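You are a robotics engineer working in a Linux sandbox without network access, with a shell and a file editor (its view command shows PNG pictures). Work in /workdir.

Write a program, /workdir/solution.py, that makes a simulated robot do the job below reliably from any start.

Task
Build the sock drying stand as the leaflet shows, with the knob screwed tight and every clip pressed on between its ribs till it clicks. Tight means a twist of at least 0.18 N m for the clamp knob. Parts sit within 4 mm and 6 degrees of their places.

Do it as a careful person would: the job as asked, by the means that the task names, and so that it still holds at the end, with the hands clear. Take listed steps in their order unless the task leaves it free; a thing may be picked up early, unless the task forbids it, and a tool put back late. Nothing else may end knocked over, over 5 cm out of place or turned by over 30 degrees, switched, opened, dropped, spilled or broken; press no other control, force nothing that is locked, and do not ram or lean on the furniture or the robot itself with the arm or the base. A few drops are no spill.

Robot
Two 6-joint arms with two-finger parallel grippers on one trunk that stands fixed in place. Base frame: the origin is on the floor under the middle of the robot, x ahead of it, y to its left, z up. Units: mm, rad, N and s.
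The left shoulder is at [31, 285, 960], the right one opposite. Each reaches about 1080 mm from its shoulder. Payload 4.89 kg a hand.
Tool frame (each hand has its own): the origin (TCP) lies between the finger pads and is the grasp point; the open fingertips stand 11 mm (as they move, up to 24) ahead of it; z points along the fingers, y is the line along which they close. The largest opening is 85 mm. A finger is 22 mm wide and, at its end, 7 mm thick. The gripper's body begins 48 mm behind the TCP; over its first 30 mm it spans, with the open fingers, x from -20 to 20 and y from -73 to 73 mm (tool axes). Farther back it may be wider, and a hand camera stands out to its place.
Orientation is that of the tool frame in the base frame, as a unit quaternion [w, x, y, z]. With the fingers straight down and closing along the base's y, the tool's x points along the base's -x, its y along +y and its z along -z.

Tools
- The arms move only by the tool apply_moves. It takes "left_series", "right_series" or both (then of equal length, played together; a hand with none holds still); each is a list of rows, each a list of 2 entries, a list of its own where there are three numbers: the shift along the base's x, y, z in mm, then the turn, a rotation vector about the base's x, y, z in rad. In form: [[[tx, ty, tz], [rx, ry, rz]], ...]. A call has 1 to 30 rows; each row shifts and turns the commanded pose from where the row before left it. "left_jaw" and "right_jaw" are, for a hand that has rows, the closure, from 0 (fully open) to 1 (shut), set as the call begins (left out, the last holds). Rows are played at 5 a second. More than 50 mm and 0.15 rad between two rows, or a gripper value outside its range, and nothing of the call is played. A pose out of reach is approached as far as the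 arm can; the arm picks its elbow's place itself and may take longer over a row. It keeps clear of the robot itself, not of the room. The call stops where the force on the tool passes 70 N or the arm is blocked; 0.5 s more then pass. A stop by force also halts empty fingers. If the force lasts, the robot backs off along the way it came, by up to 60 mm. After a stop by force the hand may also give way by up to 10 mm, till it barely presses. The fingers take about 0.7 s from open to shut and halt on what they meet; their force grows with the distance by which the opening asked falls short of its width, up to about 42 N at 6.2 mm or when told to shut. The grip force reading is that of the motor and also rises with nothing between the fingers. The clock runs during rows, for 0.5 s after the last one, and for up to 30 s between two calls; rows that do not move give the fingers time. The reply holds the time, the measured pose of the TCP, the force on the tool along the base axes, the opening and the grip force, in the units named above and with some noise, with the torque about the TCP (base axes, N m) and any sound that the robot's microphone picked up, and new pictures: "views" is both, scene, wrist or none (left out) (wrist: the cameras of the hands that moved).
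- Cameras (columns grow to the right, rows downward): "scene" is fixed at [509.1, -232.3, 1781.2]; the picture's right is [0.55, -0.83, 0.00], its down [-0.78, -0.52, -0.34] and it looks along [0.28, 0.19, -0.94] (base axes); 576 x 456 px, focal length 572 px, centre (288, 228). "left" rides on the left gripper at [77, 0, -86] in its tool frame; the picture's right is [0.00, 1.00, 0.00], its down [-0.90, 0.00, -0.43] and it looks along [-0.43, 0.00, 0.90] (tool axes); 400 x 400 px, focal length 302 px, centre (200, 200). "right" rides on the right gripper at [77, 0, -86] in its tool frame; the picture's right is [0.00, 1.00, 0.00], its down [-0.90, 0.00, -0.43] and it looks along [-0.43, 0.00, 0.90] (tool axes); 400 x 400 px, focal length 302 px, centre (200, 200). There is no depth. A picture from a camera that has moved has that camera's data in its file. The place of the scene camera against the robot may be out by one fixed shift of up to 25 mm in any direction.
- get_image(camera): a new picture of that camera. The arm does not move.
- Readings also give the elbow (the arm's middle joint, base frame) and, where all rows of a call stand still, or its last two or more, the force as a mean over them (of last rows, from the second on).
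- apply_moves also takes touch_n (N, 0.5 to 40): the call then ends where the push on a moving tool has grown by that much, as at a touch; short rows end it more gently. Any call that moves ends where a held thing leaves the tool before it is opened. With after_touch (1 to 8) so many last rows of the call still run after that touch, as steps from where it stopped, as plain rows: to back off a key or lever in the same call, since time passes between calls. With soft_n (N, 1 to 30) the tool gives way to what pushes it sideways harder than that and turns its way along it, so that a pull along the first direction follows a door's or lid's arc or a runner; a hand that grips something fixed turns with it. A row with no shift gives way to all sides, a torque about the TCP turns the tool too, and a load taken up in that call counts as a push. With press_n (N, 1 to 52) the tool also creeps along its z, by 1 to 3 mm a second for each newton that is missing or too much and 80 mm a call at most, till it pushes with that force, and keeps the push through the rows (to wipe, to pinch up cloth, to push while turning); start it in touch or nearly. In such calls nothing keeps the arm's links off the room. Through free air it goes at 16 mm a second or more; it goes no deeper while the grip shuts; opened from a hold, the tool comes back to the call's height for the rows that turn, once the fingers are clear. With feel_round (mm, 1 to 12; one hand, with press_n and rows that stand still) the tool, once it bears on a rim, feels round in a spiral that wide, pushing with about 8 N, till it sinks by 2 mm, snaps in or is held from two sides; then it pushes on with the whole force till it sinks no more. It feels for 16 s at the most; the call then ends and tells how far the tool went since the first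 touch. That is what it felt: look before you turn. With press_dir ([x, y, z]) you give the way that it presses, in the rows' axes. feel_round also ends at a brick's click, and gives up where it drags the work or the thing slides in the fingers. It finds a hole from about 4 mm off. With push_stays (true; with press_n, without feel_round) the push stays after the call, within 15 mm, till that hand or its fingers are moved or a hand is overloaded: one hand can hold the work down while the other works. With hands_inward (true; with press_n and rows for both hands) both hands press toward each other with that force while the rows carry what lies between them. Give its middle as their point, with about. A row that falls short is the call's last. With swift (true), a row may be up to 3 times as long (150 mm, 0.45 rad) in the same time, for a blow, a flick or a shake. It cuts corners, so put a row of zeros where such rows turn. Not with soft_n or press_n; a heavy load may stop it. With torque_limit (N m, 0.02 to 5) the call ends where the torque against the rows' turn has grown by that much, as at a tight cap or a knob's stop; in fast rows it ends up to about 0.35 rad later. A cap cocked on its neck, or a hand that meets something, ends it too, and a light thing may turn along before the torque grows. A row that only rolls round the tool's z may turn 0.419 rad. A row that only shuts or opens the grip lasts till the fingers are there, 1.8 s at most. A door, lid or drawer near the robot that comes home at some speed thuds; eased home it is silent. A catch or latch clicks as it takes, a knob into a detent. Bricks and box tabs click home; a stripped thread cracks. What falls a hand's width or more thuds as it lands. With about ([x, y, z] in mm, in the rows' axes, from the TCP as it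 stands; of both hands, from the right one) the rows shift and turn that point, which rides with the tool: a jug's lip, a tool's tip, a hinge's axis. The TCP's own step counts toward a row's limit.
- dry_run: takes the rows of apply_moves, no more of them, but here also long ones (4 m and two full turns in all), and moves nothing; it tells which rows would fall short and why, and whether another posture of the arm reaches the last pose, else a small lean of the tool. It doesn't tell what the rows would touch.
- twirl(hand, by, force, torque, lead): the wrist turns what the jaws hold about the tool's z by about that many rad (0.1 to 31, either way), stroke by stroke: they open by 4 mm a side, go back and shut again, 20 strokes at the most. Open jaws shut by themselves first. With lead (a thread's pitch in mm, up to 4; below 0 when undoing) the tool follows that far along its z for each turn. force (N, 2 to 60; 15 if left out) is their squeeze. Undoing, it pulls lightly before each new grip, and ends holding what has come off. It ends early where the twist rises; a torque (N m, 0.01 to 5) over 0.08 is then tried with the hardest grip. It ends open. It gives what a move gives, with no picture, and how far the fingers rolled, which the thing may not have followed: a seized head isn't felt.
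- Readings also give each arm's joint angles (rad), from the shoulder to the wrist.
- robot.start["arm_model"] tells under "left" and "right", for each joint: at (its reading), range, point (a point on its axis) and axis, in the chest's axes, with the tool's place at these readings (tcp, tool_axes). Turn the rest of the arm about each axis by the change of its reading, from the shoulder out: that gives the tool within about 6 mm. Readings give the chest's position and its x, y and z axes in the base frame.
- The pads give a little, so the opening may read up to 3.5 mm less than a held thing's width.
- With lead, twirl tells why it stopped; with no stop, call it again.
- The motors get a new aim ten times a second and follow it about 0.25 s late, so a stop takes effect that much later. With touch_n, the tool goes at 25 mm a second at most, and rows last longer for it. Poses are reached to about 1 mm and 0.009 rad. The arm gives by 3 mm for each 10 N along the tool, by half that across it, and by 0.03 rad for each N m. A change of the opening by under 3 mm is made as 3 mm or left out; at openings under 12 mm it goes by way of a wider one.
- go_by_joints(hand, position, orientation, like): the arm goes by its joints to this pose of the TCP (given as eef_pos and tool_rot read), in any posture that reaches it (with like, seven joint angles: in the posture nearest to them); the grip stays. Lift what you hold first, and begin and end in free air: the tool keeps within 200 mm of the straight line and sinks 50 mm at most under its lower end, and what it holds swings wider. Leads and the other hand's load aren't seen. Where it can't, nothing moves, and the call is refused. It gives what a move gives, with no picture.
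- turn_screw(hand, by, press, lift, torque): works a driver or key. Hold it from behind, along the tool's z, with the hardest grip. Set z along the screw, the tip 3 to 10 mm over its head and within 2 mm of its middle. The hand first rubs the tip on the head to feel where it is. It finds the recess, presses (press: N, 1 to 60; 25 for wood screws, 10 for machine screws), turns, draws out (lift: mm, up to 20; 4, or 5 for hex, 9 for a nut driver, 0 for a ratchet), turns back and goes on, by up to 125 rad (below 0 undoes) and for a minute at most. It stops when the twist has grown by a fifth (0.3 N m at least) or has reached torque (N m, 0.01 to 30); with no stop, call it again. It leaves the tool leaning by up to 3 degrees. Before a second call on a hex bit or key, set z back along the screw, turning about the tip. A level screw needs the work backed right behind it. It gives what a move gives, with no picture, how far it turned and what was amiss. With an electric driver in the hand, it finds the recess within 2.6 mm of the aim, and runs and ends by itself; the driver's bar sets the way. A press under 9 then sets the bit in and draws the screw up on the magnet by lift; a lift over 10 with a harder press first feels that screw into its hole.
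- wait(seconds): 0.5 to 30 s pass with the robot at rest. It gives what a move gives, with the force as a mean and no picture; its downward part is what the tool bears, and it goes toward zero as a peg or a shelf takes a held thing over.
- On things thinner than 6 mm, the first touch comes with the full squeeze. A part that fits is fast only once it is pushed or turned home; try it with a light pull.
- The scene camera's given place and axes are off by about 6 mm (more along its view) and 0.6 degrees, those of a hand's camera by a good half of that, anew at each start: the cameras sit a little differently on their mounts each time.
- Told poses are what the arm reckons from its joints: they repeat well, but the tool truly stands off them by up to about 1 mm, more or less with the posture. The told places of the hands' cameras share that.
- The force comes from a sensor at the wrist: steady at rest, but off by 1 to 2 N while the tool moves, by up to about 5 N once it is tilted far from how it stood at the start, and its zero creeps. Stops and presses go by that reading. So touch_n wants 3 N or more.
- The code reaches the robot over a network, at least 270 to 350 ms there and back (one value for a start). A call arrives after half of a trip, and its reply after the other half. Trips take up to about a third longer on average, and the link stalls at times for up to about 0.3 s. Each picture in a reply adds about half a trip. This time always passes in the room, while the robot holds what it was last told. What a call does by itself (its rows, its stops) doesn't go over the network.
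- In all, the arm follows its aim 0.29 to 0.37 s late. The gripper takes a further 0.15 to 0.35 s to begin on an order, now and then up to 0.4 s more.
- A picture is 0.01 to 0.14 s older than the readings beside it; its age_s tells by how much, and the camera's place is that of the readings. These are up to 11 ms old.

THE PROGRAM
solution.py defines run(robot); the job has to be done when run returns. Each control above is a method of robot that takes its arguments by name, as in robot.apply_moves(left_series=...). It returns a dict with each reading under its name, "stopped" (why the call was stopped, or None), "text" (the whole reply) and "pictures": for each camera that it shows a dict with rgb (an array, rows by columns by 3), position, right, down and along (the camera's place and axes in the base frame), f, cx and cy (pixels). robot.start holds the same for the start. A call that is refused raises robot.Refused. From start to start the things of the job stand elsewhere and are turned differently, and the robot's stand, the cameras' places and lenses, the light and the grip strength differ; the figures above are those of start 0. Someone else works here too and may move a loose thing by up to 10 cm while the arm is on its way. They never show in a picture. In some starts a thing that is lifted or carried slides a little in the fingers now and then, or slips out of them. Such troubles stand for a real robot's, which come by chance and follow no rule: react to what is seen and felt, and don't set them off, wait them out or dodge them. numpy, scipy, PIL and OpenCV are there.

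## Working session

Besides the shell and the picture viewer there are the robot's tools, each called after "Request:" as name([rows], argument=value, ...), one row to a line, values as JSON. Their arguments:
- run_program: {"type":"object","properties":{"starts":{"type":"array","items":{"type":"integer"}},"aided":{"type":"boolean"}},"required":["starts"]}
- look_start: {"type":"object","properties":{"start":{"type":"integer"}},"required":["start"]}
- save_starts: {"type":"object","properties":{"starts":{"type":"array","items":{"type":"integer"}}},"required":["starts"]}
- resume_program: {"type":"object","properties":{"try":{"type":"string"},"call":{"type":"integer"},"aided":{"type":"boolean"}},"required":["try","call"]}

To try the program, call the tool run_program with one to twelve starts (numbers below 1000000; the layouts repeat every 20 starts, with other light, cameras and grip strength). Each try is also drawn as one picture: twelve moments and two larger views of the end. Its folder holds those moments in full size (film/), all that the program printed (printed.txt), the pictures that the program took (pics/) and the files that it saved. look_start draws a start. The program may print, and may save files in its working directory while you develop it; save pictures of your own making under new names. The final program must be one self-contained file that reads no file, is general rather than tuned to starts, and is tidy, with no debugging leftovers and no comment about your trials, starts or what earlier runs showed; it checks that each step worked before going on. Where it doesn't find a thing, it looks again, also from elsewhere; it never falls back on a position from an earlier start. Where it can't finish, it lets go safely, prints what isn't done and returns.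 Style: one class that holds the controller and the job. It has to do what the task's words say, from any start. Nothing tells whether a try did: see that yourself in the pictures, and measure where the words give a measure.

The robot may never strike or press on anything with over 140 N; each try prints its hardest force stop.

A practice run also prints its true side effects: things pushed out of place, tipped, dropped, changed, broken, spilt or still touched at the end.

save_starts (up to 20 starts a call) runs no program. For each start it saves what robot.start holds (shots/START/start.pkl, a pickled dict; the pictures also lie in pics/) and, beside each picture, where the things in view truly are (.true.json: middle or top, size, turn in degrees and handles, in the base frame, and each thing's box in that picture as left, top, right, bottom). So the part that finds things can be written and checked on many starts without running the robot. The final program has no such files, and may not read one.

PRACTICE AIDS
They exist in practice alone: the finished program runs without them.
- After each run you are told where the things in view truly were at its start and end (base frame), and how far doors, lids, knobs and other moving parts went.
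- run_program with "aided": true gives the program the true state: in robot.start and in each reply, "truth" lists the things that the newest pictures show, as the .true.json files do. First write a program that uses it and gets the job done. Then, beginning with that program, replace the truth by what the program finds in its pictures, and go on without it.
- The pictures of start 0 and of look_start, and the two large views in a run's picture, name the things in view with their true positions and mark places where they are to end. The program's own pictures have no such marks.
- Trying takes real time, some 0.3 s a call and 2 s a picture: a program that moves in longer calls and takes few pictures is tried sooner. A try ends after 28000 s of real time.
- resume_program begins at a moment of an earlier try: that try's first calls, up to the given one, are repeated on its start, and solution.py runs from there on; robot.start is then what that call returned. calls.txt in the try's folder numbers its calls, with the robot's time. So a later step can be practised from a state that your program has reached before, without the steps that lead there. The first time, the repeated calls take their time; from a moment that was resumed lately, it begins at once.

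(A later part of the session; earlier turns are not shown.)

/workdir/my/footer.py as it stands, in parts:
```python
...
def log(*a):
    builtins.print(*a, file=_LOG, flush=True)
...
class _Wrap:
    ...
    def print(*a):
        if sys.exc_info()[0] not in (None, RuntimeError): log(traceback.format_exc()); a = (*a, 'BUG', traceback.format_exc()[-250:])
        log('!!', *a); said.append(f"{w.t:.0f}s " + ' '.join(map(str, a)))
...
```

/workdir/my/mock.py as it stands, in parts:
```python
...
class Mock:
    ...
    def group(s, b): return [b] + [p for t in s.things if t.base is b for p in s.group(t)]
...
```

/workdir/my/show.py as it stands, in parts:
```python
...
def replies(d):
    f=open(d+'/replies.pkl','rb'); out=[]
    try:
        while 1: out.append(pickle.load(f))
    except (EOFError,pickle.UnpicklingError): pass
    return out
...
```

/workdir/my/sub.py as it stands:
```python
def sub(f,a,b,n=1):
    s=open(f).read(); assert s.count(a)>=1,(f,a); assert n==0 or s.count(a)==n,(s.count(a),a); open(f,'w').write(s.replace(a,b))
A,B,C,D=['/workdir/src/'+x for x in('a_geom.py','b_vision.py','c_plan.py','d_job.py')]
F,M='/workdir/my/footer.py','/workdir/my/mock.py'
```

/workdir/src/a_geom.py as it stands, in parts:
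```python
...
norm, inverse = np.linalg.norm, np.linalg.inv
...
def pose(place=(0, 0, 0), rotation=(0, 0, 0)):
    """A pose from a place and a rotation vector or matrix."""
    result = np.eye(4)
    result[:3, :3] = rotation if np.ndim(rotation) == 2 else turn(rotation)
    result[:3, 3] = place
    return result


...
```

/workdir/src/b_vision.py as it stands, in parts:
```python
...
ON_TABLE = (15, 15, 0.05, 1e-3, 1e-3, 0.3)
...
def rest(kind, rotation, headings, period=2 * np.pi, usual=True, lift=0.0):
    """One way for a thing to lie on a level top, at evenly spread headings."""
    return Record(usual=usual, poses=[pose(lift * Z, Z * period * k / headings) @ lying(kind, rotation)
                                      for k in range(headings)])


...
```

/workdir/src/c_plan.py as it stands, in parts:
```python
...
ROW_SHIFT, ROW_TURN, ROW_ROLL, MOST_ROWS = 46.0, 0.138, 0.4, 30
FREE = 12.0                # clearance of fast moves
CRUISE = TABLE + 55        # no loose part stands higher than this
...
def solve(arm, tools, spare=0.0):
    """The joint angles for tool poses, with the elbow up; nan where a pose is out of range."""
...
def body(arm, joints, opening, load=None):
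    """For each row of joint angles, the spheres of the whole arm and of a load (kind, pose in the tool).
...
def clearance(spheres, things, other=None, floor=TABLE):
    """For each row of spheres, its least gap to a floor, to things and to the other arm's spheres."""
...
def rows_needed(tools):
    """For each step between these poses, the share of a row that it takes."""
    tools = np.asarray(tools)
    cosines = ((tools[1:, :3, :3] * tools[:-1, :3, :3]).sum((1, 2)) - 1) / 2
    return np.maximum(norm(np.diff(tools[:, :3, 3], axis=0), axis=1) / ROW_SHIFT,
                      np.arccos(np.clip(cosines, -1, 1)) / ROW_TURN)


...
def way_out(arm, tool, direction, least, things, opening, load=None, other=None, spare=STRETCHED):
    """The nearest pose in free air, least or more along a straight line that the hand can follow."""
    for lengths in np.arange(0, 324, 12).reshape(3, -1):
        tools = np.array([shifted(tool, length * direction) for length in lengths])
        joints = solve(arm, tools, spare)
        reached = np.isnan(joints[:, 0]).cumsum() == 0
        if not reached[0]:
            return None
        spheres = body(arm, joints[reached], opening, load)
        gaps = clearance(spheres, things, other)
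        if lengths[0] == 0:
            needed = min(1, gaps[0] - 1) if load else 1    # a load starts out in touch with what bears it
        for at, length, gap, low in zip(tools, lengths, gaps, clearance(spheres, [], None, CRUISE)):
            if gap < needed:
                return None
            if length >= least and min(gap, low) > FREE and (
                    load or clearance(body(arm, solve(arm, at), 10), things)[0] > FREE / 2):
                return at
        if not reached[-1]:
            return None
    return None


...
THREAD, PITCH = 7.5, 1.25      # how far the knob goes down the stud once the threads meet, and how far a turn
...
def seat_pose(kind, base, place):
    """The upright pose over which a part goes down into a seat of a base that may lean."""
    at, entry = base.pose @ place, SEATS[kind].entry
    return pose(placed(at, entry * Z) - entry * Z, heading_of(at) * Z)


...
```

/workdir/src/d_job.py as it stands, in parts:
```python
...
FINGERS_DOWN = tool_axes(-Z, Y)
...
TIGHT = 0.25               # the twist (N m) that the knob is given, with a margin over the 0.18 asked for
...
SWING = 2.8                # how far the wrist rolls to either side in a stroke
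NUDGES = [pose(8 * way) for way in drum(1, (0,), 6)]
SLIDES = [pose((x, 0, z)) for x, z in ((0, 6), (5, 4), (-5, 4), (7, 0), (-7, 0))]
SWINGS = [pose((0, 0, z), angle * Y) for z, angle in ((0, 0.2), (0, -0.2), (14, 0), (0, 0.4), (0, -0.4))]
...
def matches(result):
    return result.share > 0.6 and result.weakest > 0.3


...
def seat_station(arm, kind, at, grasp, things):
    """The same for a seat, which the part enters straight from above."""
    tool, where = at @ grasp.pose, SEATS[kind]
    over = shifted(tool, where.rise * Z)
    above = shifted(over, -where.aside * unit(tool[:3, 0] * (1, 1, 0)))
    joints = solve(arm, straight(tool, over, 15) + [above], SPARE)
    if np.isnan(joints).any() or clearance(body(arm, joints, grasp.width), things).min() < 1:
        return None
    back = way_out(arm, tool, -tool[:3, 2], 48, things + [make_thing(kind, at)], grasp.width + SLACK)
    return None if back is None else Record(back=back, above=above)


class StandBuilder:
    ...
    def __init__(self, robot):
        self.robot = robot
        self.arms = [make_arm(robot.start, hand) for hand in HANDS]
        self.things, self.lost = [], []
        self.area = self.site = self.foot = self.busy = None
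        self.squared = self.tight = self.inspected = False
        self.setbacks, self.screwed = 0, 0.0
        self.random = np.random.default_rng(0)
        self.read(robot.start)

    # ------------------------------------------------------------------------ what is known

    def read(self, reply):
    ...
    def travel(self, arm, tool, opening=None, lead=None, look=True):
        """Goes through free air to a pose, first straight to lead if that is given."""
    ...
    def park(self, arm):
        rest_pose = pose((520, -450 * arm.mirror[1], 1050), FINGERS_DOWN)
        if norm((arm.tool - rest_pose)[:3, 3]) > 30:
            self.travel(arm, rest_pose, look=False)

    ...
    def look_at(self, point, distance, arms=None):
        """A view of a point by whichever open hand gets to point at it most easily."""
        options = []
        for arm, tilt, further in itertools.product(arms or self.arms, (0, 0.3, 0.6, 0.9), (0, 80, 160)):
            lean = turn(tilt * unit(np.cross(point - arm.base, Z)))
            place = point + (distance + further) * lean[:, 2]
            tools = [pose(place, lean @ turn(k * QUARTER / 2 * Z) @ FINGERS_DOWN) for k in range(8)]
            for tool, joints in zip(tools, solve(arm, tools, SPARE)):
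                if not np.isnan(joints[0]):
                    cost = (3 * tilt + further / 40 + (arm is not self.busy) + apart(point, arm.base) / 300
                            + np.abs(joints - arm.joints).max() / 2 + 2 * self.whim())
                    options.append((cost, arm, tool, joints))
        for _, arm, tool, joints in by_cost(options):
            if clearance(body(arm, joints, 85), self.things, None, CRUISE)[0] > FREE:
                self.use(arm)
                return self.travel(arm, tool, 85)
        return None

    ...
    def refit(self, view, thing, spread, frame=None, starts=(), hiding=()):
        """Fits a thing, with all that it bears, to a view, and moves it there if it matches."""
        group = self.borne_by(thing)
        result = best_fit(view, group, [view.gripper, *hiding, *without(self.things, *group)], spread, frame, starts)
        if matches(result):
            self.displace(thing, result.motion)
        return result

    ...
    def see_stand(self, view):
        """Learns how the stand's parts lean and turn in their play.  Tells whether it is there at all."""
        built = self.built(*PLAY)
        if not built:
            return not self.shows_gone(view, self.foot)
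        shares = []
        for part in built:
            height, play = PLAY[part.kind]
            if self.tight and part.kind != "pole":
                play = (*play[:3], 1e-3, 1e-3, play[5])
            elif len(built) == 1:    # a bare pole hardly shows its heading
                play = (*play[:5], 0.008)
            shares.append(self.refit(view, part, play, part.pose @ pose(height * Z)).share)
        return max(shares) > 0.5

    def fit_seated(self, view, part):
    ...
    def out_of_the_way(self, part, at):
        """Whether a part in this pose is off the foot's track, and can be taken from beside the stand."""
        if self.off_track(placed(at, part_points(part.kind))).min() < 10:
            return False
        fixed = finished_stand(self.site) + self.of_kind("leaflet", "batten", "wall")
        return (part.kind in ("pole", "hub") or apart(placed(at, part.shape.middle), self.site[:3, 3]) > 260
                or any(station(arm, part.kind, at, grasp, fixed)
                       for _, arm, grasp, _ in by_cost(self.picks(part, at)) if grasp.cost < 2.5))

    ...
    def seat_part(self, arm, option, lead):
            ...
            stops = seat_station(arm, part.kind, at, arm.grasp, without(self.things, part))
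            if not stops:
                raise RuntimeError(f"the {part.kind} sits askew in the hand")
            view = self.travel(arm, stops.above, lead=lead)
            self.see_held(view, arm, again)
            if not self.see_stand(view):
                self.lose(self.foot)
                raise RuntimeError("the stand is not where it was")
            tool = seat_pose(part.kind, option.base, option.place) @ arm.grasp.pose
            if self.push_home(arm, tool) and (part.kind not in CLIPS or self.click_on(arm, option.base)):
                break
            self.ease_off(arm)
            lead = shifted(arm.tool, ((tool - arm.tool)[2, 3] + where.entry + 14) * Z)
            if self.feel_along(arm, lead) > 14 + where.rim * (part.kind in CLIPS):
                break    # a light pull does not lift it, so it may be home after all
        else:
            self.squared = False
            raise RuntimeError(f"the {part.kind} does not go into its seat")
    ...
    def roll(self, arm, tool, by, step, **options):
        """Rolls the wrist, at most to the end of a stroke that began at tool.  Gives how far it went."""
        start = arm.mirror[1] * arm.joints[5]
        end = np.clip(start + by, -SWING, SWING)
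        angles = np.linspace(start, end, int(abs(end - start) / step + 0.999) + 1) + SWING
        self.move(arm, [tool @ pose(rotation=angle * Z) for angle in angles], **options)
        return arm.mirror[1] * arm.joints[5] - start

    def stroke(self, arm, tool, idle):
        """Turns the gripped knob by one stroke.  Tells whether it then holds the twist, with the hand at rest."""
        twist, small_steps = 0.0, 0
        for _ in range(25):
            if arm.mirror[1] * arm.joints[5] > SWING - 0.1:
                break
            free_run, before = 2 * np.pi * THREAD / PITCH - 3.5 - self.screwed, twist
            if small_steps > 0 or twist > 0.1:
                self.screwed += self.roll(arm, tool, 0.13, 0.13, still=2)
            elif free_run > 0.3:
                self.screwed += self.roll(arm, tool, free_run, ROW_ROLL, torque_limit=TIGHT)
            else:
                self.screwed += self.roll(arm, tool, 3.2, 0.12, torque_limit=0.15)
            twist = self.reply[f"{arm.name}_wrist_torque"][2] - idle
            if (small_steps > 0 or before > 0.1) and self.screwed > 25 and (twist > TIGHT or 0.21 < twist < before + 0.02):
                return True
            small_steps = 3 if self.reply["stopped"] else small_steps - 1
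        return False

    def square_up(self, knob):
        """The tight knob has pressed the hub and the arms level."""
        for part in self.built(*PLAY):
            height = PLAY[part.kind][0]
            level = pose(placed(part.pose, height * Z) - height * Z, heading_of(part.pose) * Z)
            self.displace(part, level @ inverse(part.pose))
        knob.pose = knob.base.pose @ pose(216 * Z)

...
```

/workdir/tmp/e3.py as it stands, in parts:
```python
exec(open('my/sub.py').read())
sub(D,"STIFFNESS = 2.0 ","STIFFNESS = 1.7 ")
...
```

```bash
cd /workdir && cat > tmp/e4.py <<'EOF'
exec(open('my/sub.py').read())
sub(C,'''    """The nearest pose in free air, least or more along a straight line that the hand can follow."""
''','''    """The nearest pose in free air, least or more along a straight line that the hand can follow."""
    other = arm.neighbour if other is None else other
''')
sub(D,"clearance(body(arm, joints, grasp.width), things).min() < 1:","clearance(body(arm, joints, grasp.width), things, arm.neighbour).min() < 1:")
sub(D,"if clearance(body(arm, joints, 85), self.things, None, CRUISE)[0] > FREE:","if clearance(body(arm, joints, 85), self.things, arm.neighbour, CRUISE)[0] > FREE:")
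sub(D,'''        self.random = np.random.default_rng(0)
''','''        self.random = np.random.default_rng(0)
        for arm in self.arms:    # each arm works with the other one parked
            arm.parked = pose((520, -450 * arm.mirror[1], 1050), FINGERS_DOWN)
            self.other(arm).neighbour = body(arm, solve(arm, arm.parked), 85)[0]
''')
sub(D,'''        rest_pose = pose((520, -450 * arm.mirror[1], 1050), FINGERS_DOWN)
        if norm((arm.tool - rest_pose)[:3, 3]) > 30:
            self.travel(arm, rest_pose, look=False)''','''        if norm((arm.tool - arm.parked)[:3, 3]) > 30:
            self.travel(arm, arm.parked, look=False)''')
sub(D,"if grasp.cost < 2.5))","if grasp.final or grasp.cost < 1.3))")
EOF
python3 tmp/e4.py; sed -n '268,372p' runs/010_start114/log.txt | sed 's/ cpu[0-9.]*//; s/ *\(left\|right\) joints allow.*//; s/, /,/g' | cut -c1-170
```

```text
    #140 t433.9 r n15 {'torque_limit': 0.25} p[715.8,-43.4,1004.1] F[-0.1,-0.2,4.5] Tz0.0 o35.6 g27.3
  stroke  -> False 
    #141 t436.0 r n1 {'right_jaw': 0.38} p[715.9,-43.4,1004.1] F[-0.4,0.5,-0.2] Tz-0.02 o52.4 g0.0
    #142 t440.1 r n16 {} p[716.2,-43.0,1003.3] F[0.6,0.6,-0.7] Tz-0.03 o52.4 g0.1
    #143 t441.8 r n1 {'right_jaw': 1.0} p[716.3,-43.1,1003.5] F[0.6,0.6,-0.4] Tz-0.03 o36.0 g27.7
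    #144 t447.2 r n16 {'torque_limit': 0.25} p[715.5,-43.9,1003.1] F[-1.2,1.0,-0.9] Tz-0.01 o36.0 g27.8
  stroke  -> False 
    #145 t449.5 r n1 {'right_jaw': 0.38} p[715.7,-44.0,1003.0] F[-0.3,0.2,-0.7] Tz-0.01 o52.8 g0.1
    #146 t453.6 r n16 {} p[715.8,-44.4,1003.2] F[-0.1,0.2,0.0] Tz-0.01 o52.8 g0.0
    #147 t455.7 r n1 {'right_jaw': 1.0} p[715.8,-44.4,1003.3] F[0.2,0.0,0.4] Tz0.0 o35.6 g27.8
    #148 t457.4 r n4 {'torque_limit': 0.25} p[715.5,-44.3,1003.2] F[-0.5,0.2,-0.3] Tz-0.05 o35.6 g27.3 stopped in row 3 (right hand): the torque grew by the amount asked;
    #149 t459.1 r n4 {} p[715.7,-44.4,1003.2] F[-0.5,-1.0,2.1] Tz0.0 o35.6 g28.5
    #150 t460.8 r n4 {} p[716.0,-44.2,1003.2] F[-0.6,-1.7,2.2] Tz0.0 o35.6 g28.0
    #151 t462.4 r n4 {} p[716.0,-43.5,1003.0] F[-1.2,-1.4,2.3] Tz0.01 o35.6 g27.6
    #152 t469.1 r n29 {'torque_limit': 0.15} p[716.2,-43.8,1002.4] F[-2.0,0.2,3.2] Tz0.06 o35.6 g27.8
    #153 t474.5 r n16 {'torque_limit': 0.15} p[716.4,-43.7,1002.0] F[-0.1,0.1,-0.2] Tz0.36 o35.6 g27.6
  stroke  -> False 
    #154 t476.0 r n1 {'right_jaw': 0.38} p[716.4,-43.7,1002.0] F[0.0,0.5,-0.5] Tz-0.02 o52.4 g0.1
    #155 t480.1 r n16 {} p[716.0,-43.8,1002.2] F[0.2,0.5,-0.7] Tz-0.02 o52.4 g0.1
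    #156 t482.4 r n1 {'right_jaw': 1.0} p[716.0,-43.9,1002.5] F[0.3,0.4,-0.5] Tz-0.02 o35.2 g27.8
    #157 t489.5 r n29 {'torque_limit': 0.15} p[715.9,-43.3,1002.4] F[-0.4,2.4,-1.0] Tz0.06 o34.4 g26.0
    #158 t491.1 r n23 {'torque_limit': 0.15} p[716.2,-43.4,1002.5] F[0.9,2.3,-0.2] Tz-0.2 o34.0 g23.2 stopped in row 4 (right hand): the torque grew by the amount asked; 
    #159 t492.8 r n4 {} p[715.4,-42.6,1002.3] F[0.7,3.4,-0.5] Tz0.45 o34.4 g24.0
  stroke  -> True 
    #160 t494.3 r n1 {'right_jaw': 0.38} p[715.3,-44.1,1002.4] F[-0.3,0.0,-0.6] Tz-0.02 o52.4 g0.0
    #161 t496.2 r n5 {'views': 'wrist'} p[715.7,-42.6,1050.6] F[-0.2,0.3,-0.7] Tz-0.03 o52.0 g0.0
  refit pole@[717.0,-43.0,752.0] -> fit(n531 s0.12 w0.08) err[-2.8,-0.7,-0.6] yaw-13/153.0 tilt0/0
  refit hub@[717.0,-43.0,930.0] -> fit(n465 s0.05 w0.05) err[-3.0,-0.9,-0.1] yaw76/-28.0 tilt0/0
  refit arm@[712.0,-62.0,954.0] -> fit(n115 s0.02 w0.03) err[16.0,-8.5,-0.6] yaw-104/-118.0 tilt0/0
  refit arm@[722.0,-23.0,954.0] -> fit(n107 s0.01 w0.02) err[-21.2,5.8,0.4] yaw76/62.0 tilt0/0
  refit arm@[698.0,-38.0,954.0] -> fit(n92 s0.02 w0.03) err[-9.7,-20.2,0.4] yaw166/152.0 tilt0/0
  refit arm@[737.0,-47.0,954.0] -> fit(n70 s0.01 w0.02) err[4.0,17.4,-0.6] yaw-13/-27.0 tilt0/0
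carry_out plan(blue@[742.0,-389.0,740.0] up[-0.0,0.0,1.0] right w21 dir[-0.0,0.0,-1.0] cost1.3 seat@[699.0,-113.0,920.0])
    #162 t500.3 r n14 {'views': 'wrist','right_jaw': 0.54} p[741.9,-389.4,849.8] F[0.1,0.4,0.3] Tz-0.02 o39.2 g0.1
  refit blue@[741.0,-386.0,740.0] -> fit(n124 s0.97 w0.96) err[-0.3,1.5,0.5] yaw69/-111.0 tilt0/0
take right blue@[741.0,-386.0,740.0] .
    #163 t503.9 r n12 {'touch_n': 4.5} p[740.7,-386.4,800.2] F[-0.1,0.5,-0.3] Tz-0.01 o39.2 g0.1
    #164 t505.6 r n1 {'right_jaw': 1.0} p[740.7,-386.4,800.3] F[-0.1,0.5,-0.1] Tz-0.01 o21.2 g28.6
seat_part right . [742.0,-389.2,873.3] hd69.4 up[-0.0,-0.0,-1.0]
    #165 t509.3 r n14 {'views': 'wrist'} p[699.0,-112.9,1049.2] F[-1.0,0.4,-0.8] Tz-0.02 o21.2 g27.6
  see_held blue@[699.0,-113.0,989.0] -> None err[-0.1,1.0,-0.5] yaw76/-105.0 tilt1/0
  refit pole@[717.0,-43.0,752.0] -> fit(n450 s0.09 w0.08) err[-2.8,-0.7,-0.6] yaw-13/153.0 tilt0/0
  refit hub@[717.0,-43.0,930.0] -> fit(n400 s0.06 w0.05) err[-3.0,-0.9,-0.1] yaw76/-28.0 tilt0/0
  refit arm@[712.0,-62.0,954.0] -> fit(n99 s0.00 w0.02) err[16.0,-8.5,-0.6] yaw-104/-118.0 tilt0/0
  refit arm@[722.0,-23.0,954.0] -> fit(n10 s0.01 w0.10) err[-21.2,5.8,0.4] yaw76/62.0 tilt0/0
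  refit arm@[698.0,-38.0,954.0] -> fit(n96 s0.02 w0.03) err[-9.7,-20.2,0.4] yaw166/152.0 tilt0/0
  refit arm@[737.0,-47.0,954.0] -> fit(n90 s0.00 w0.01) err[4.0,17.4,-0.6] yaw-13/-27.0 tilt0/0
!! Setback: the stand is not where it was.
put_away right
set_down right [704.3,-299.8,740.0] hd60.0 up[0.0,0.0,1.0]
    #166 t512.9 r n11 {'views': 'wrist'} p[705.0,-300.6,872.6] F[-0.4,0.6,-0.2] Tz-0.01 o21.2 g27.9
  see_held blue@[704.0,-300.0,813.0] -> None err[0.3,0.8,0.2] yaw60/-120.0 tilt1/0
    #167 t517.8 r n18 {'touch_n': 4.5} p[705.2,-299.5,800.3] F[0.0,0.4,0.6] Tz0.0 o21.2 g28.1 stopped in row 18 (right hand): the force on the tool changed by as much as 
    #168 t519.3 r n1 {'right_jaw': 0.54} p[705.2,-299.5,800.3] F[0.0,0.5,0.3] Tz0.0 o39.2 g0.1
    #169 t521.2 r n5 {'views': 'wrist'} p[705.4,-299.6,848.6] F[-0.4,0.2,-0.7] Tz-0.03 o39.2 g0.0
  refit blue@[704.0,-299.0,740.0] -> fit(n130 s0.93 w0.86) err[-0.5,1.6,0.5] yaw60/-120.0 tilt0/0
search 
    #170 t525.2 r n14 {'views': 'wrist','right_jaw': 0.0} p[625.7,-95.2,832.4] F[1.3,-0.7,-0.7] Tz0.14 o84.8 g0.1
  restore foot@[720.0,-40.0,740.0] -> None err[-0.1,1.6,0.0] yaw30/64.0 tilt0/0
search 
  found_seated blue@[704.0,-299.0,740.0] -> False err[-0.5,1.6,0.5] yaw60/-120.0 tilt0/0
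    #171 t529.8 r n16 {'views': 'wrist','right_jaw': 0.0} p[705.0,-299.3,962.0] F[0.3,0.2,-0.7] Tz-0.03 o84.8 g0.1
  restore blue@[705.0,-299.0,740.0] -> None err[-0.4,1.9,0.5] yaw60/-120.0 tilt0/0
carry_out plan(blue@[705.0,-299.0,740.0] up[0.0,0.0,1.0] right w21 dir[-0.0,0.0,-1.0] cost1.5 seat@[684.0,26.0,920.0])
    #172 t532.2 r n5 {'views': 'wrist','right_jaw': 0.54} p[704.6,-299.7,849.0] F[-0.7,0.2,-0.6] Tz-0.01 o38.8 g0.1
  refit blue@[705.0,-299.0,740.0] -> fit(n129 s0.94 w0.93) err[-0.3,1.8,0.5] yaw60/-120.0 tilt0/0
take right blue@[705.0,-299.0,740.0] .
    #173 t535.7 r n12 {'touch_n': 4.5} p[704.6,-298.9,800.9] F[-0.1,0.3,-0.3] Tz-0.02 o38.8 g0.1
    #174 t537.2 r n1 {'right_jaw': 1.0} p[704.7,-298.9,801.1] F[-0.3,0.4,-0.3] Tz-0.01 o21.2 g27.8
seat_part right . [704.6,-299.1,873.3] hd60.4 up[0.0,-0.0,-1.0]
    #175 t541.7 r n17 {'views': 'wrist'} p[684.9,26.7,1050.1] F[-0.4,0.5,-0.6] Tz-0.01 o21.2 g27.8
  see_held blue@[685.0,25.0,989.0] -> None err[0.3,0.5,0.4] yaw119/-60.0 tilt0/1
  refit pole@[720.0,-37.0,752.0] -> fit(n296 s0.16 w0.08) err[0.2,5.1,-0.6] yaw30/153.0 tilt0/0
  refit hub@[720.0,-37.0,930.0] -> fit(n286 s0.03 w0.03) err[0.1,4.9,-0.1] yaw120/-28.0 tilt0/0
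  refit arm@[730.0,-54.0,954.0] -> fit(n58 s0.05 w0.06) err[-32.7,-29.6,-0.6] yaw-61/-27.0 tilt0/0
  refit arm@[710.0,-20.0,954.0] -> fit(n119 s0.02 w0.03) err[32.7,37.4,0.4] yaw119/152.0 tilt0/0
  refit arm@[703.0,-47.0,954.0] -> fit(n63 s0.03 w0.03) err[-32.2,36.4,-0.6] yaw-150/-118.0 tilt0/0
  refit arm@[737.0,-27.0,954.0] -> fit(n36 s0.03 w0.05) err[33.1,-26.7,0.4] yaw30/62.0 tilt0/0
!! Setback: the stand is not where it was.
put_away right
set_down right [704.3,-359.8,740.0] hd60.0 up[0.0,0.0,1.0]
    #176 t545.9 r n14 {'views': 'wrist'} p[704.3,-359.0,873.2] F[0.0,0.0,-1.3] Tz-0.01 o21.2 g27.4
  see_held blue@[704.0,-359.0,812.0] -> None err[-0.6,1.5,-0.1] yaw60/-120.0 tilt0/0
    #177 t550.7 r n18 {'touch_n': 4.5} p[706.0,-359.0,801.3] F[-0.5,0.1,0.3] Tz-0.01 o21.2 g27.8 stopped in row 18 (right hand): the force on the tool changed by as much 
    #178 t552.4 r n1 {'right_jaw': 0.54} p[706.0,-359.0,801.3] F[-0.6,0.1,0.1] Tz-0.01 o39.2 g0.1
    #179 t554.3 r n5 {'views': 'wrist'} p[705.7,-359.0,849.5] F[0.2,0.4,-1.3] Tz-0.03 o39.2 g0.1
  refit blue@[705.0,-360.0,740.0] -> fit(n133 s0.93 w0.88) err[-0.0,1.4,0.5] yaw60/-120.0 tilt0/0
search 
    #180 t558.5 r n14 {'views': 'wrist','right_jaw': 0.0} p[665.9,-71.0,952.2] F[-0.1,-1.1,-1.1] Tz0.03 o85.2 g0.1
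    #181 t560.7 r n5 {'views': 'wrist','right_jaw': 0.0} p[699.7,-59.5,1020.0] F[-1.1,0.6,-1.0] Tz0.0 o85.2 g0.0
    #182 t563.0 r n5 {'views': 'wrist','right_jaw': 0.0} p[665.5,-71.5,963.2] F[0.3,-0.2,-0.2] Tz0.02 o85.2 g0.1
    #183 t568.6 r n21 {} p[520.3,-450.3,1049.8] F[-0.2,0.2,-0.9] Tz-0.02 o85.2 g0.1
    #184 t572.4 l n14 {'views': 'wrist','left_jaw': 0.0} p[699.3,159.6,1019.6] F[-0.6,0.4,0.5] Tz0.0 o84.8 g0.1
    #185 t578.1 l n21 {'views': 'wrist','left_jaw': 0.0} p[637.6,13.8,842.6] F[0.9,-0.8,0.7] Tz0.0 o84.8 g0.1
  restore foot@[720.0,-45.0,740.0] -> None err[1.3,-0.1,0.0] yaw61/61.0 tilt0/0
search 
  found_seated blue@[705.0,-360.0,740.0] -> False err[-0.0,1.4,0.5] yaw60/-120.0 tilt0/0
    #186 t582.8 l n15 {} p[519.8,449.9,1051.0] F[-0.2,-0.2,0.6] Tz0.0 o84.8 g0.1
    #187 t585.3 r n8 {'views': 'wrist','right_jaw': 0.0} p[705.3,-359.5,962.2] F[-0.6,0.2,0.0] Tz-0.03 o85.2 g0.0
  restore blue@[706.0,-362.0,740.0] -> None err[1.0,-1.0,0.5] yaw60/-120.0 tilt0/0
search 
  found_seated yellow@[831.0,-179.0,740.0] -> False err[1.3,-1.7,0.5] yaw98/-82.0 tilt0/0
    #188 t589.6 r n14 {'views': 'wrist','right_jaw': 0.0} p[831.2,-179.1,961.8] F[-0.9,-0.1,-0.6] Tz-0.03 o85.2 g0.1
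  restore yellow@[829.0,-177.0,740.0] -> None err[-0.8,0.1,0.5] yaw98/-82.0 tilt0/0
carry_out plan(blue@[793.0,-236.0,740.0] up[0.0,-0.0,1.0] right w21 dir[0.0,-0.0,-1.0] cost1.8 seat@[753.0,22.0,920.0])
```

```bash
cd /workdir && ls runs/010_start114; cat > tmp/k.py <<'EOF'
import pickle,sys,numpy as np
def load(d):
    f=open(d+'/replies.pkl','rb'); out=[pickle.load(f)]
    while 1:
        try: out.append(pickle.load(f))
        except EOFError: return out
rs=load('runs/010_start114')
for n in range(118,163):
    r=rs[n]
    if r.get('pictures'):
        T=r['truth']; T=T['things'] if isinstance(T,dict) else T
        print(n,[(t['name'][-5:],t['centre'],t['yaw']) for t in T if any(k in t['name'] for k in ('foot','pole','knob','hub','stand arm'))])
for n in range(150,161):
    r=rs[n]; print(n,r['time_s'],r['right_joint angles'][-1],r['right_wrist_torque'],r['right_contact_force'],np.round(np.sum([x[1] for x in r['args']['right_series']],0),2),[l[:150] for l in r['text'].split('\n') if not l.startswith(('left_','right_','chest','time','right joints'))])
EOF
python3 tmp/k.py | cut -c1-420; for s in runs/010_*/log.txt; do echo $s $(grep -B4 "stroke  -> True" $s | grep -o "Tz[-0-9.]*\|n[0-9]* {[^}]*}\|row [0-9]*" | tr '\n' ' ' | sed "s/'torque_limit'/TL/g"); done | cut -c6-200
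```

```text
calls.txt
film
film.png
log.txt
pics
printed.txt
replies.pkl
solution.py
161 [(' foot', [720.0, -42.0, 762.0], 64.0), (' pole', [720.0, -42.0, 868.0], 153.0), ('m hub', [720.0, -42.0, 942.0], -28.0), ('d arm', [758.0, 31.0, 952.0], 62.0), ('d arm', [681.0, -114.0, 953.0], -118.0), ('d arm', [647.0, -3.0, 952.0], 152.0), ('d arm', [793.0, -79.0, 953.0], -27.0), (' knob', [719.0, -42.0, 979.0], 55.0)]
162 [(' foot', [720.0, -42.0, 762.0], 64.0), (' pole', [720.0, -42.0, 868.0], 153.0), ('m hub', [720.0, -42.0, 942.0], -28.0), ('d arm', [758.0, 31.0, 952.0], 62.0), ('d arm', [681.0, -114.0, 953.0], -118.0), ('d arm', [647.0, -3.0, 952.0], 152.0), ('d arm', [793.0, -79.0, 953.0], -27.0), (' knob', [719.0, -42.0, 979.0], 55.0)]
150 460.8 -2.176 [-0.2, 0.25, 0.0] [-0.6, -1.7, 2.2] [ 0.01 -0.   -0.13] []
151 462.4 -2.046 [-0.3, 0.25, 0.01] [-1.2, -1.4, 2.3] [ 0.01 -0.   -0.13] []
152 469.1 1.159 [-0.17, 0.13, 0.06] [-2.0, 0.2, 3.2] [-0.01  0.   -3.2 ] []
153 474.5 2.796 [-0.02, 0.0, 0.36] [-0.1, 0.1, -0.2] [ 0.01 -0.01 -1.64] []
154 476.0 2.805 [-0.07, 0.0, -0.02] [0.0, 0.5, -0.5] [0. 0. 0.] []
155 480.1 -2.798 [-0.06, 0.01, -0.02] [0.2, 0.5, -0.7] [0.  0.  5.6] []
156 482.4 -2.796 [-0.05, 0.03, -0.02] [0.3, 0.4, -0.5] [0. 0. 0.] []
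157 489.5 0.398 [0.14, 0.0, 0.06] [-0.4, 2.4, -1.0] [ 0.  -0.  -3.2] []
158 491.1 0.529 [-0.08, -0.08, -0.2] [0.9, 2.3, -0.2] [-0.  -0.  -2.4] ['stopped in row 4 (right hand): the torque grew by the amount asked; the commanded pose is now the measured one']
159 492.8 0.644 [0.09, -0.06, 0.45] [0.7, 3.4, -0.5] [ 0.    0.   -0.13] []
160 494.3 0.653 [0.0, -0.05, -0.02] [-0.3, 0.0, -0.6] [0. 0. 0.] []
010_start102/log.txt n4 {} Tz0.21 n4 {} Tz0.18 n4 {} Tz0.23 n4 {} Tz0.29
010_start103/log.txt n4 {} Tz0.06 n4 {} Tz0.11 n4 {} Tz0.19 n4 {} Tz0.27
010_start105/log.txt n4 {} Tz0.21 n4 {} Tz0.14 n4 {} Tz0.23 n4 {} Tz0.28
010_start106/log.txt n4 {} Tz0.09 n4 {} Tz0.16 n4 {} Tz0.22 n4 {} Tz0.31
010_start107/log.txt n16 {} Tz0.0 n1 {'right_jaw': 1.0} Tz0.01 n29 {TL: 0.15} Tz0.37 n4 {} Tz0.25
010_start109/log.txt n4 {} Tz0.13 n4 {} Tz0.18 n4 {} Tz0.25 n4 {} Tz0.37
010_start110/log.txt n4 {} Tz0.11 n4 {} Tz0.19 n4 {} Tz0.23 n4 {} Tz0.25
010_start112/log.txt
010_start114/log.txt n1 {'right_jaw': 1.0} Tz-0.02 n29 {TL: 0.15} Tz0.06 n23 {TL: 0.15} Tz-0.2 row 4 n4 {} Tz0.45
010_start117/log.txt n4 {} Tz0.02 n4 {} Tz-0.01 n29 {TL: 0.15} Tz0.62 n4 {} Tz0.5
010_start118/log.txt n16 {} Tz0.03 n1 {'right_jaw': 1.0} Tz0.02 n29 {TL: 0.15} Tz-0.3 row 3 n4 {} Tz0.4
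010_start119/log.txt n29 {TL: 0.15} Tz-0.25 row 3 n4 {} Tz0.16 n4 {} Tz0.05 n4 {} Tz0.32
```

```bash
cd /workdir && grep -n "refit pole\|refit foot\|refit hub\|fit_seated knob\|see_held knob" runs/010_start114/log.txt | sed -n '1,200p' | awk -F: '$1<290' | tail -8 | cut -c1-170; sed -n '228,266p' runs/010_start114/log.txt | sed 's/ cpu[0-9.]*//; s/ *\(left\|right\) joints allow.*//; s/, /,/g' | grep -v "jaw\|stroke" | cut -c1-150
```

```text
205:  refit pole@[717.0, -45.0, 752.0] -> fit(n559 s0.92 w0.90) err[1.0, 0.0, 0.4] yaw-14/166.0 tilt0/0
206:  refit hub@[715.0, -45.0, 930.0] -> fit(n559 s0.94 w0.96) err[0.0, -0.3, -0.1] yaw76/-14.0 tilt0/0
220:  see_held knob@[704.0, -36.0, 1002.0] -> None err[0.7, 1.3, -0.3] yaw76/113.0 tilt0/0
221:  refit pole@[717.0, -43.0, 752.0] -> fit(n517 s0.74 w0.66) err[1.7, 1.6, 0.4] yaw-13/166.0 tilt0/0
222:  refit hub@[716.0, -44.0, 930.0] -> fit(n485 s0.78 w0.68) err[1.2, 1.3, -0.1] yaw76/-14.0 tilt1/0
233:  refit pole@[717.0, -43.0, 752.0] -> fit(n563 s0.87 w0.79) err[1.6, 2.7, -0.6] yaw-13/167.0 tilt0/0
234:  refit hub@[716.0, -44.0, 930.0] -> fit(n468 s0.92 w0.85) err[1.0, 2.2, -0.1] yaw76/-14.0 tilt1/0
239:  fit_seated knob@[716.0, -44.0, 975.0] -> fit(n72 s0.95 w0.91) err[0.9, 2.1, 0.4] yaw77/114.0 tilt0/0
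    #113 t359.9 r n2 {'touch_n': 4.5} p[718.3,-46.0,1017.2] F[-0.3,0.5,-1.3] Tz0.0 o34.8 g28.3
    #114 t362.6 r n10 {'touch_n': 4.5} p[717.5,-46.0,1007.3] F[-1.0,-0.3,-0.2] Tz-0.03 o34.8 g27.8 stopped in row 9 (right hand): the force on the too
  push_home knob@[715.0,-43.0,975.0] -> True err[12.4,-6.4,-26.9] yaw77/113.0 tilt0/0
    #116 t366.3 r n5 {'views': 'wrist'} p[727.3,-53.6,1053.8] F[-0.3,0.3,-1.5] Tz-0.02 o52.8 g0.1
  refit pole@[717.0,-43.0,752.0] -> fit(n563 s0.87 w0.79) err[1.6,2.7,-0.6] yaw-13/167.0 tilt0/0
  refit hub@[716.0,-44.0,930.0] -> fit(n468 s0.92 w0.85) err[1.0,2.2,-0.1] yaw76/-14.0 tilt1/0
  refit arm@[711.0,-64.0,954.0] -> fit(n108 s0.91 w0.38) err[1.0,1.7,-2.6] yaw-104/-104.0 tilt4/3
  refit arm@[721.0,-24.0,954.0] -> fit(n126 s0.96 w0.83) err[1.7,1.6,0.4] yaw76/76.0 tilt2/3
  refit arm@[696.0,-39.0,954.0] -> fit(n70 s0.98 w0.98) err[1.4,1.7,-0.7] yaw166/166.0 tilt3/3
  refit arm@[736.0,-48.0,954.0] -> fit(n95 s0.95 w0.89) err[0.7,2.4,-2.2] yaw-13/-14.0 tilt4/3
  fit_seated knob@[716.0,-44.0,975.0] -> fit(n72 s0.95 w0.91) err[0.9,2.1,0.4] yaw77/114.0 tilt0/0
tighten 
    #118 t371.7 r n11 {'touch_n': 4.5} p[715.9,-43.6,1010.5] F[0.0,0.4,-0.3] Tz-0.02 o52.8 g0.0
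    #120 t379.1 r n16 {'torque_limit': 0.25} p[715.9,-43.8,1009.9] F[0.1,0.6,2.9] Tz0.01 o34.0 g28.0
    #122 t384.9 r n16 {} p[716.6,-43.7,1009.1] F[0.0,0.4,-0.2] Tz-0.01 o52.8 g0.0
    #124 t391.5 r n16 {'torque_limit': 0.25} p[715.9,-44.1,1008.1] F[0.0,0.1,3.4] Tz0.01 o34.0 g27.7
    #126 t397.1 r n16 {} p[715.9,-43.4,1008.2] F[-0.1,0.2,-0.5] Tz-0.01 o53.2 g0.0
    #128 t403.5 r n16 {'torque_limit': 0.25} p[716.0,-44.3,1007.1] F[-0.8,0.7,-0.4] Tz-0.01 o34.8 g27.5
    #130 t409.4 r n16 {} p[716.3,-43.4,1006.7] F[-0.2,1.3,-0.6] Tz-0.02 o52.8 g0.0
    #132 t415.6 r n16 {'torque_limit': 0.25} p[715.7,-44.1,1006.0] F[0.1,0.6,-0.7] Tz0.0 o35.6 g27.5
    #134 t421.2 r n16 {} p[715.9,-43.7,1005.4] F[-0.5,0.5,-0.6] Tz-0.03 o53.2 g0.0
    #136 t424.8 r n16 {'torque_limit': 0.25} p[715.8,-44.4,1005.3] F[-0.3,0.0,0.6] Tz-0.05 o36.0 g28.0 stopped in row 3 (right hand): the torque grew 
    #137 t426.5 r n4 {} p[716.5,-44.0,1005.4] F[0.0,0.2,1.8] Tz-0.01 o36.0 g27.7
    #138 t428.3 r n4 {} p[716.1,-44.8,1005.2] F[-0.8,-1.0,3.2] Tz0.0 o36.0 g27.7
```

```bash
cd /workdir && cat > tmp/k2.py <<'EOF'
import pickle,sys,glob,re,numpy as np
def load(d):
    f=open(d+'/replies.pkl','rb'); out=[pickle.load(f)]
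    while 1:
        try: out.append(pickle.load(f))
        except EOFError: return out
for d in sorted(glob.glob(f'runs/{sys.argv[1]}_start*')):
    rs=load(d); L=open(d+'/log.txt').read().split('\n')
    try: i=next(k for k,l in enumerate(L) if l.startswith('tighten'))
    except StopIteration: continue
    n0=int(next(re.match(r'\s+#(\d+)',l).group(1) for l in L[i:] if re.match(r'\s+#(\d+)',l)))
    n1=next(n for n in range(n0,len(rs)) if rs[n].get('pictures'))
    nb=next(n for n in range(n0,0,-1) if rs[n].get('pictures'))
    def yaws(r):
        T=r['truth']; T=T['things'] if isinstance(T,dict) else T
        return [t['yaw'] for k in ('pole','knob') for t in T if k in t['name']]
    h='left' if 'left_series' in rs[n1]['args'] else 'right'
    tot=0; out=[]
    for n in range(n0+1,n1):
        r=rs[n]
        if r[h+'_opening']<45:
            dq=(r[h+'_joint angles'][-1]-rs[n-1][h+'_joint angles'][-1])*(1 if h=='right' else -1); tot+=dq
            if tot>34.3 and abs(dq)>.03: out.append(f"{tot:.1f}:{r[h+'_wrist_torque'][2]:.2f}{'S' if r['stopped'] else ''}{'/F%.0f'%r[h+'_contact_force'][2] if abs(r[h+'_contact_force'][2])>2.5 else ''}")
    print(d[5:],'g',round(rs[n1-2][h+'_grasp_force']),yaws(rs[nb]),yaws(rs[n1]),' '.join(out))
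EOF
python3 tmp/k2.py 010; python3 tmp/k2.py 009
```

```text
010_start102 g 32 [167.0, -50.0] [166.0, -62.0] 37.4:-0.06S 37.5:0.05 37.6:0.10 37.8:0.16 37.9:0.21/F3 38.0:0.18 38.1:0.23 38.3:0.29/F4
010_start103 g 39 [167.0, -13.0] [166.0, -23.0] 37.4:0.02 37.5:0.06 37.7:0.11 37.8:0.19 37.9:0.27
010_start105 g 21 [167.0, -59.0] [166.0, -74.0] 34.3:0.02/F6 37.5:0.03/F6 37.7:0.08 37.8:0.13 37.9:0.19 38.0:0.21 38.2:0.14 38.3:0.23/F3 38.4:0.28
010_start106 g 44 [167.0, -14.0] [165.0, -27.0] 37.3:-0.04S 37.5:0.07 37.6:0.09 37.7:0.16 37.8:0.22 38.0:0.31
010_start107 g 24 [167.0, -147.0] [162.0, 171.0] 37.4:0.03 37.5:-0.03S 37.6:0.04 37.7:0.03 37.8:0.06 39.2:0.11 42.4:0.37 42.5:0.25
010_start109 g 44 [77.0, -103.0] [74.0, -123.0] 37.4:-0.04S 37.5:0.03 37.7:0.08 37.8:0.13 37.9:0.18 38.0:0.25/F3 38.2:0.37/F4
010_start110 g 26 [166.0, -103.0] [166.0, -115.0] 37.4:0.04/F3 37.5:0.05 37.7:0.11 37.8:0.19 37.9:0.23 38.1:0.25
010_start114 g 24 [167.0, 114.0] [153.0, 55.0] 34.3:0.01 37.5:0.06/F3 39.2:0.36 42.4:0.06 42.5:-0.20S 42.6:0.45
010_start117 g 37 [167.0, -14.0] [161.0, -56.0] 34.3:-0.04S 34.5:0.00/F3 34.6:-0.02/F5 34.7:0.01/F7 35.5:-0.06S 35.6:-0.01/F3 35.7:0.02/F5 35.9:-0.01/F7 39.0:0.62/F5 39.2:0.50
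010_start118 g 36 [167.0, 77.0] [161.0, 40.0] 37.2:-0.01S 37.3:0.03/F4 37.5:0.06/F3 37.6:0.08/F6 39.1:0.43/F3 39.3:0.40
010_start119 g 31 [167.0, 31.0] [166.0, 0.0] 36.6:0.00S 36.8:-0.01 36.9:0.03/F3 37.0:0.03 39.2:0.27 39.3:0.16 39.5:0.05 39.6:0.32
009_start100 g 39 [166.0, -14.0] [167.0, -22.0] 37.0:0.06 37.9:-0.13S
009_start110 g 26 [163.0, -107.0] [163.0, -139.0] 
009_start111 g 37 [167.0, -148.0] [167.0, -154.0] 36.9:0.03 38.2:-0.01S
009_start116 g 35 [167.0, -58.0] [167.0, -78.0] 34.5:0.04 37.8:0.24 38.2:-0.28S
009_start118 g 37 [167.0, 168.0] [168.0, 159.0] 36.9:0.06/F4 37.9:-0.12S
```

```bash
cd /workdir && cat > tmp/e5.py <<'EOF'
exec(open('my/sub.py').read())
i=open(D).read(); a=i.index('    def stroke(self'); b=i.index('    def square_up')
open(D,'w').write(i[:a]+'''    def stroke(self, arm, tool, idle):
        """Turns the gripped knob by one stroke, in small steps near the thread's end or after a stop.

        Tells whether it then holds the twist, with the hand at rest.
        """
        twist, small_steps = 0.0, 0
        for _ in range(45):
            if arm.mirror[1] * arm.joints[5] > SWING - 0.1:
                break
            free_run, before = 2 * np.pi * THREAD / PITCH - 1.5 - self.screwed, twist
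            gently = small_steps > 0 or twist > 0.1 or free_run < 0.3
            if gently:
                self.screwed += self.roll(arm, tool, 0.13 if twist > 0.05 else 0.26, 0.13, still=2)
            else:
                self.screwed += self.roll(arm, tool, free_run, ROW_ROLL, torque_limit=TIGHT)
            twist = self.reply[f"{arm.name}_wrist_torque"][2] - idle
            if gently and self.screwed > 25 and (twist > TIGHT or 0.21 < twist < before + 0.02):
                return True
            small_steps = 2 if self.reply["stopped"] else small_steps - 1
        return False

'''+i[b:])
sub(D,'''        return max(shares) > 0.5
''','''        return max(shares) > 0.5 or matches(self.refit(view, self.foot, ON_TABLE, self.foot.pose, NUDGES + TURNS))
''')
sub(D,'''SLIDES = [''','''TURNS = [pose(rotation=angle * Z) for angle in (-0.2, 0.2, -0.4, 0.4, -0.6, 0.6, -0.8)]
SLIDES = [''')
sub(D,'''            tool = seat_pose(part.kind, option.base, option.place) @ arm.grasp.pose
            if self.push_home''','''            tool, lead = seat_pose(part.kind, option.base, option.place) @ arm.grasp.pose, None
            if rows_needed([at @ arm.grasp.pose, tool])[0] > 0.8:    # the stand has shifted
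                continue
            if self.push_home''')
EOF
python3 tmp/e5.py
show(){ sed -n "$2p" runs/010_start$1/log.txt | sed 's/ cpu[0-9.]*//; s/ *\(left\|right\) joints allow.*//; s/, /,/g; s/stopped in row/ST/; s/(.* hand): the force.*//' | cut -c1-190; echo; }; show 103 100,136; show 106 152,166
```

```text
    #54 t176.6 l n2 {'touch_n': 4.5} p[769.9,40.4,1003.9] F[0.3,0.0,0.2] Tz0.01 o12.0 g39.0
    #55 t180.2 l n14 {'touch_n': 4.5} p[771.3,41.1,981.8] F[-0.1,0.4,1.3] Tz-0.01 o12.0 g38.8 ST 14 
  push_home arm@[764.0,13.0,955.0] -> True err[-0.2,-4.6,-49.4] yaw77/76.0 tilt0/1
    #56 t182.0 l n1 {'left_jaw': 0.65} p[771.3,41.1,981.8] F[-0.2,0.2,0.4] Tz0.0 o29.9 g0.0
    #57 t184.0 l n5 {'views': 'wrist'} p[771.7,40.8,1029.4] F[0.3,-0.2,-0.2] Tz-0.01 o29.9 g0.1
  refit pole@[761.0,-2.0,752.0] -> fit(n423 s0.93 w0.93) err[-0.4,0.2,-0.5] yaw-14/167.0 tilt0/0
  refit hub@[761.0,-2.0,930.0] -> fit(n425 s0.93 w0.91) err[-0.4,0.4,-0.0] yaw167/-13.0 tilt1/0
  refit arm@[765.0,18.0,954.0] -> fit(n135 s0.97 w0.96) err[-0.4,0.0,-0.6] yaw77/77.0 tilt3/3
  refit arm@[756.0,-21.0,954.0] -> fit(n49 s1.00 w1.00) err[-0.7,0.8,-0.4] yaw-103/-103.0 tilt3/3
  fit_seated arm@[765.0,18.0,954.0] -> fit(n135 s0.97 w0.97) err[-0.4,0.0,-0.6] yaw77/77.0 tilt3/3
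carry_out plan(arm@[838.0,211.0,746.0] up[-0.0,1.0,0.0] left w14 dir[0.0,-0.0,-1.0] cost0.1 HANDOVER@[681.0,220.0,871.0] seat@[741.0,3.0,954.0])
    #58 t188.0 l n11 {'views': 'wrist','left_jaw': 0.62} p[846.7,290.6,839.4] F[0.5,0.3,0.3] Tz-0.01 o32.8 g0.0
  refit arm@[836.0,214.0,746.0] -> fit(n183 s0.93 w0.90) err[-0.2,-0.3,0.0] yaw89/89.0 tilt90/90
take left arm@[836.0,214.0,746.0] .
    #59 t192.7 l n17 {'touch_n': 4.5} p[844.2,293.8,767.0] F[-0.1,-0.4,0.4] Tz0.01 o32.8 g0.1
    #60 t194.6 l n1 {'left_jaw': 1.0} p[844.2,293.8,767.1] F[0.0,-0.3,0.2] Tz0.01 o14.0 g38.7
hand_over left plan(arm@[836.0,214.0,746.0] up[0.0,1.0,0.0] left w14 dir[0.0,0.0,-1.0] cost0.1 HANDOVER@[681.0,220.0,871.0] seat@[741.0,3.0,954.0]) [846.3,290.9,839.1] hd-90.8 up[0.0,-0.0,-1
    #61 t200.0 l n22 {'views': 'wrist'} p[760.2,202.1,891.1] F[-2.2,1.5,-0.6] Tz0.25 o14.0 g38.5
  see_held arm@[681.0,220.0,872.0] -> None err[-0.0,8.9,8.3] yaw-20/-12.0 tilt45/49
    #62 t205.6 r n20 {'views': 'wrist','right_jaw': 0.65} p[688.9,160.4,924.4] F[-2.6,-1.1,1.6] Tz-0.22 o29.9 g0.0
  refit arm@[681.0,220.0,871.0] -> fit(n140 s0.12 w0.12) err[0.0,8.9,8.1] yaw-20/-12.0 tilt45/49
take right arm@[681.0,220.0,871.0] .
    #63 t209.1 r n12 {'touch_n': 4.5} p[699.3,188.2,895.9] F[-2.2,-0.9,1.3] Tz-0.18 o29.9 g0.0 ST 12 
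    #64 t210.9 r n3 {} p[690.4,159.8,925.4] F[-1.8,-0.5,1.3] Tz-0.15 o29.9 g0.1
!! Setback: the fingers did not get the arm.
put_away left
    #65 t215.6 r n18 {} p[519.5,-450.0,1049.2] F[0.6,-0.5,0.6] Tz0.0 o29.9 g0.1
set_down left [750.1,311.0,746.0] hd-60.0 up[0.0,1.0,0.0]
    #66 t219.0 l n11 {'views': 'wrist'} p[783.9,237.9,838.7] F[-0.1,0.0,0.1] Tz0.01 o14.0 g39.3
  see_held arm@[750.0,311.0,817.0] -> None err[-2.9,1.8,11.5] yaw-60/-62.0 tilt90/95
    #67 t223.2 l n18 {'touch_n': 4.5} p[784.7,238.0,772.3] F[0.2,-0.6,0.5] Tz0.02 o0.0 g31.6 ST 16 (left hand): the held thing left the tool; the commanded pose is now the
!! Setback: the arm slipped out of the hand.
    #68 t226.9 l n13 {'touch_n': 4.5} p[784.1,237.7,832.3] F[0.1,-0.3,-0.4] Tz-0.02 o0.0 g31.1
search 
  found_seated arm@[751.0,311.0,751.0] -> False err[-2.0,2.1,-54.7] yaw-60/-62.0 tilt90/95
    #69 t230.0 l n10 {'views': 'wrist','left_jaw': 0.0} p[783.3,258.4,961.9] F[0.5,-0.2,-0.2] Tz-0.02 o85.3 g0.1
  restore arm@[760.0,314.0,746.0] -> None err[-0.0,-1.4,0.0] yaw-52/-52.0 tilt90/90

  refit arm@[737.0,-68.0,953.0] -> fit(n105 s0.95 w0.25) err[-0.4,0.0,2.1] yaw-13/-13.0 tilt3/6
  refit arm@[723.0,-43.0,954.0] -> fit(n109 s0.96 w0.80) err[0.5,-0.3,-1.3] yaw77/77.0 tilt5/4
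  fit_seated arm@[737.0,-68.0,953.0] -> fit(n108 s0.98 w0.97) err[-0.4,0.0,2.1] yaw-13/-13.0 tilt3/6
carry_out plan(arm@[907.0,400.0,760.0] up[-0.2,0.0,1.0] left w12 dir[-0.0,0.26,-0.97] cost2.7 HANDOVER@[719.0,143.0,974.0] seat@[700.0,-59.0,955.0])
    #77 t253.8 r n12 {} p[520.2,-449.6,1049.9] F[0.5,0.0,0.2] Tz-0.01 o29.6 g0.1
    #78 t257.9 l n15 {'views': 'wrist','left_jaw': 0.65} p[908.9,299.5,831.4] F[0.7,0.7,0.0] Tz0.02 o31.4 g0.1
  refit arm@[907.0,400.0,760.0] -> fit(n150 s0.45 w0.08) err[-9.2,62.3,3.1] yaw-89/-93.0 tilt9/90
!! Setback: the arm is not where it was.
search 
  found_seated arm@[907.0,400.0,760.0] -> False err[-9.2,62.3,3.1] yaw-89/-93.0 tilt9/90
    #79 t261.1 l n9 {'views': 'wrist','left_jaw': 0.0} p[907.3,339.5,962.5] F[-0.2,0.0,-0.5] Tz-0.01 o85.1 g0.1
  restore arm@[919.0,339.0,746.0] -> None err[0.1,0.1,0.0] yaw-93/-93.0 tilt90/90
carry_out plan(arm@[919.0,339.0,746.0] up[-0.0,1.0,-0.0] left w14 dir[0.0,-0.0,-1.0] cost0.2 HANDOVER@[692.0,339.0,871.0] seat@[700.0,-59.0,955.0])
    #80 t264.6 l n8 {'views': 'wrist','left_jaw': 0.62} p[907.8,259.5,839.5] F[0.1,0.3,0.5] Tz0.01 o31.8 g0.2
  refit arm@[919.0,338.0,746.0] -> fit(n165 s0.99 w0.95) err[0.1,-0.7,0.0] yaw-93/-93.0 tilt90/90
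```

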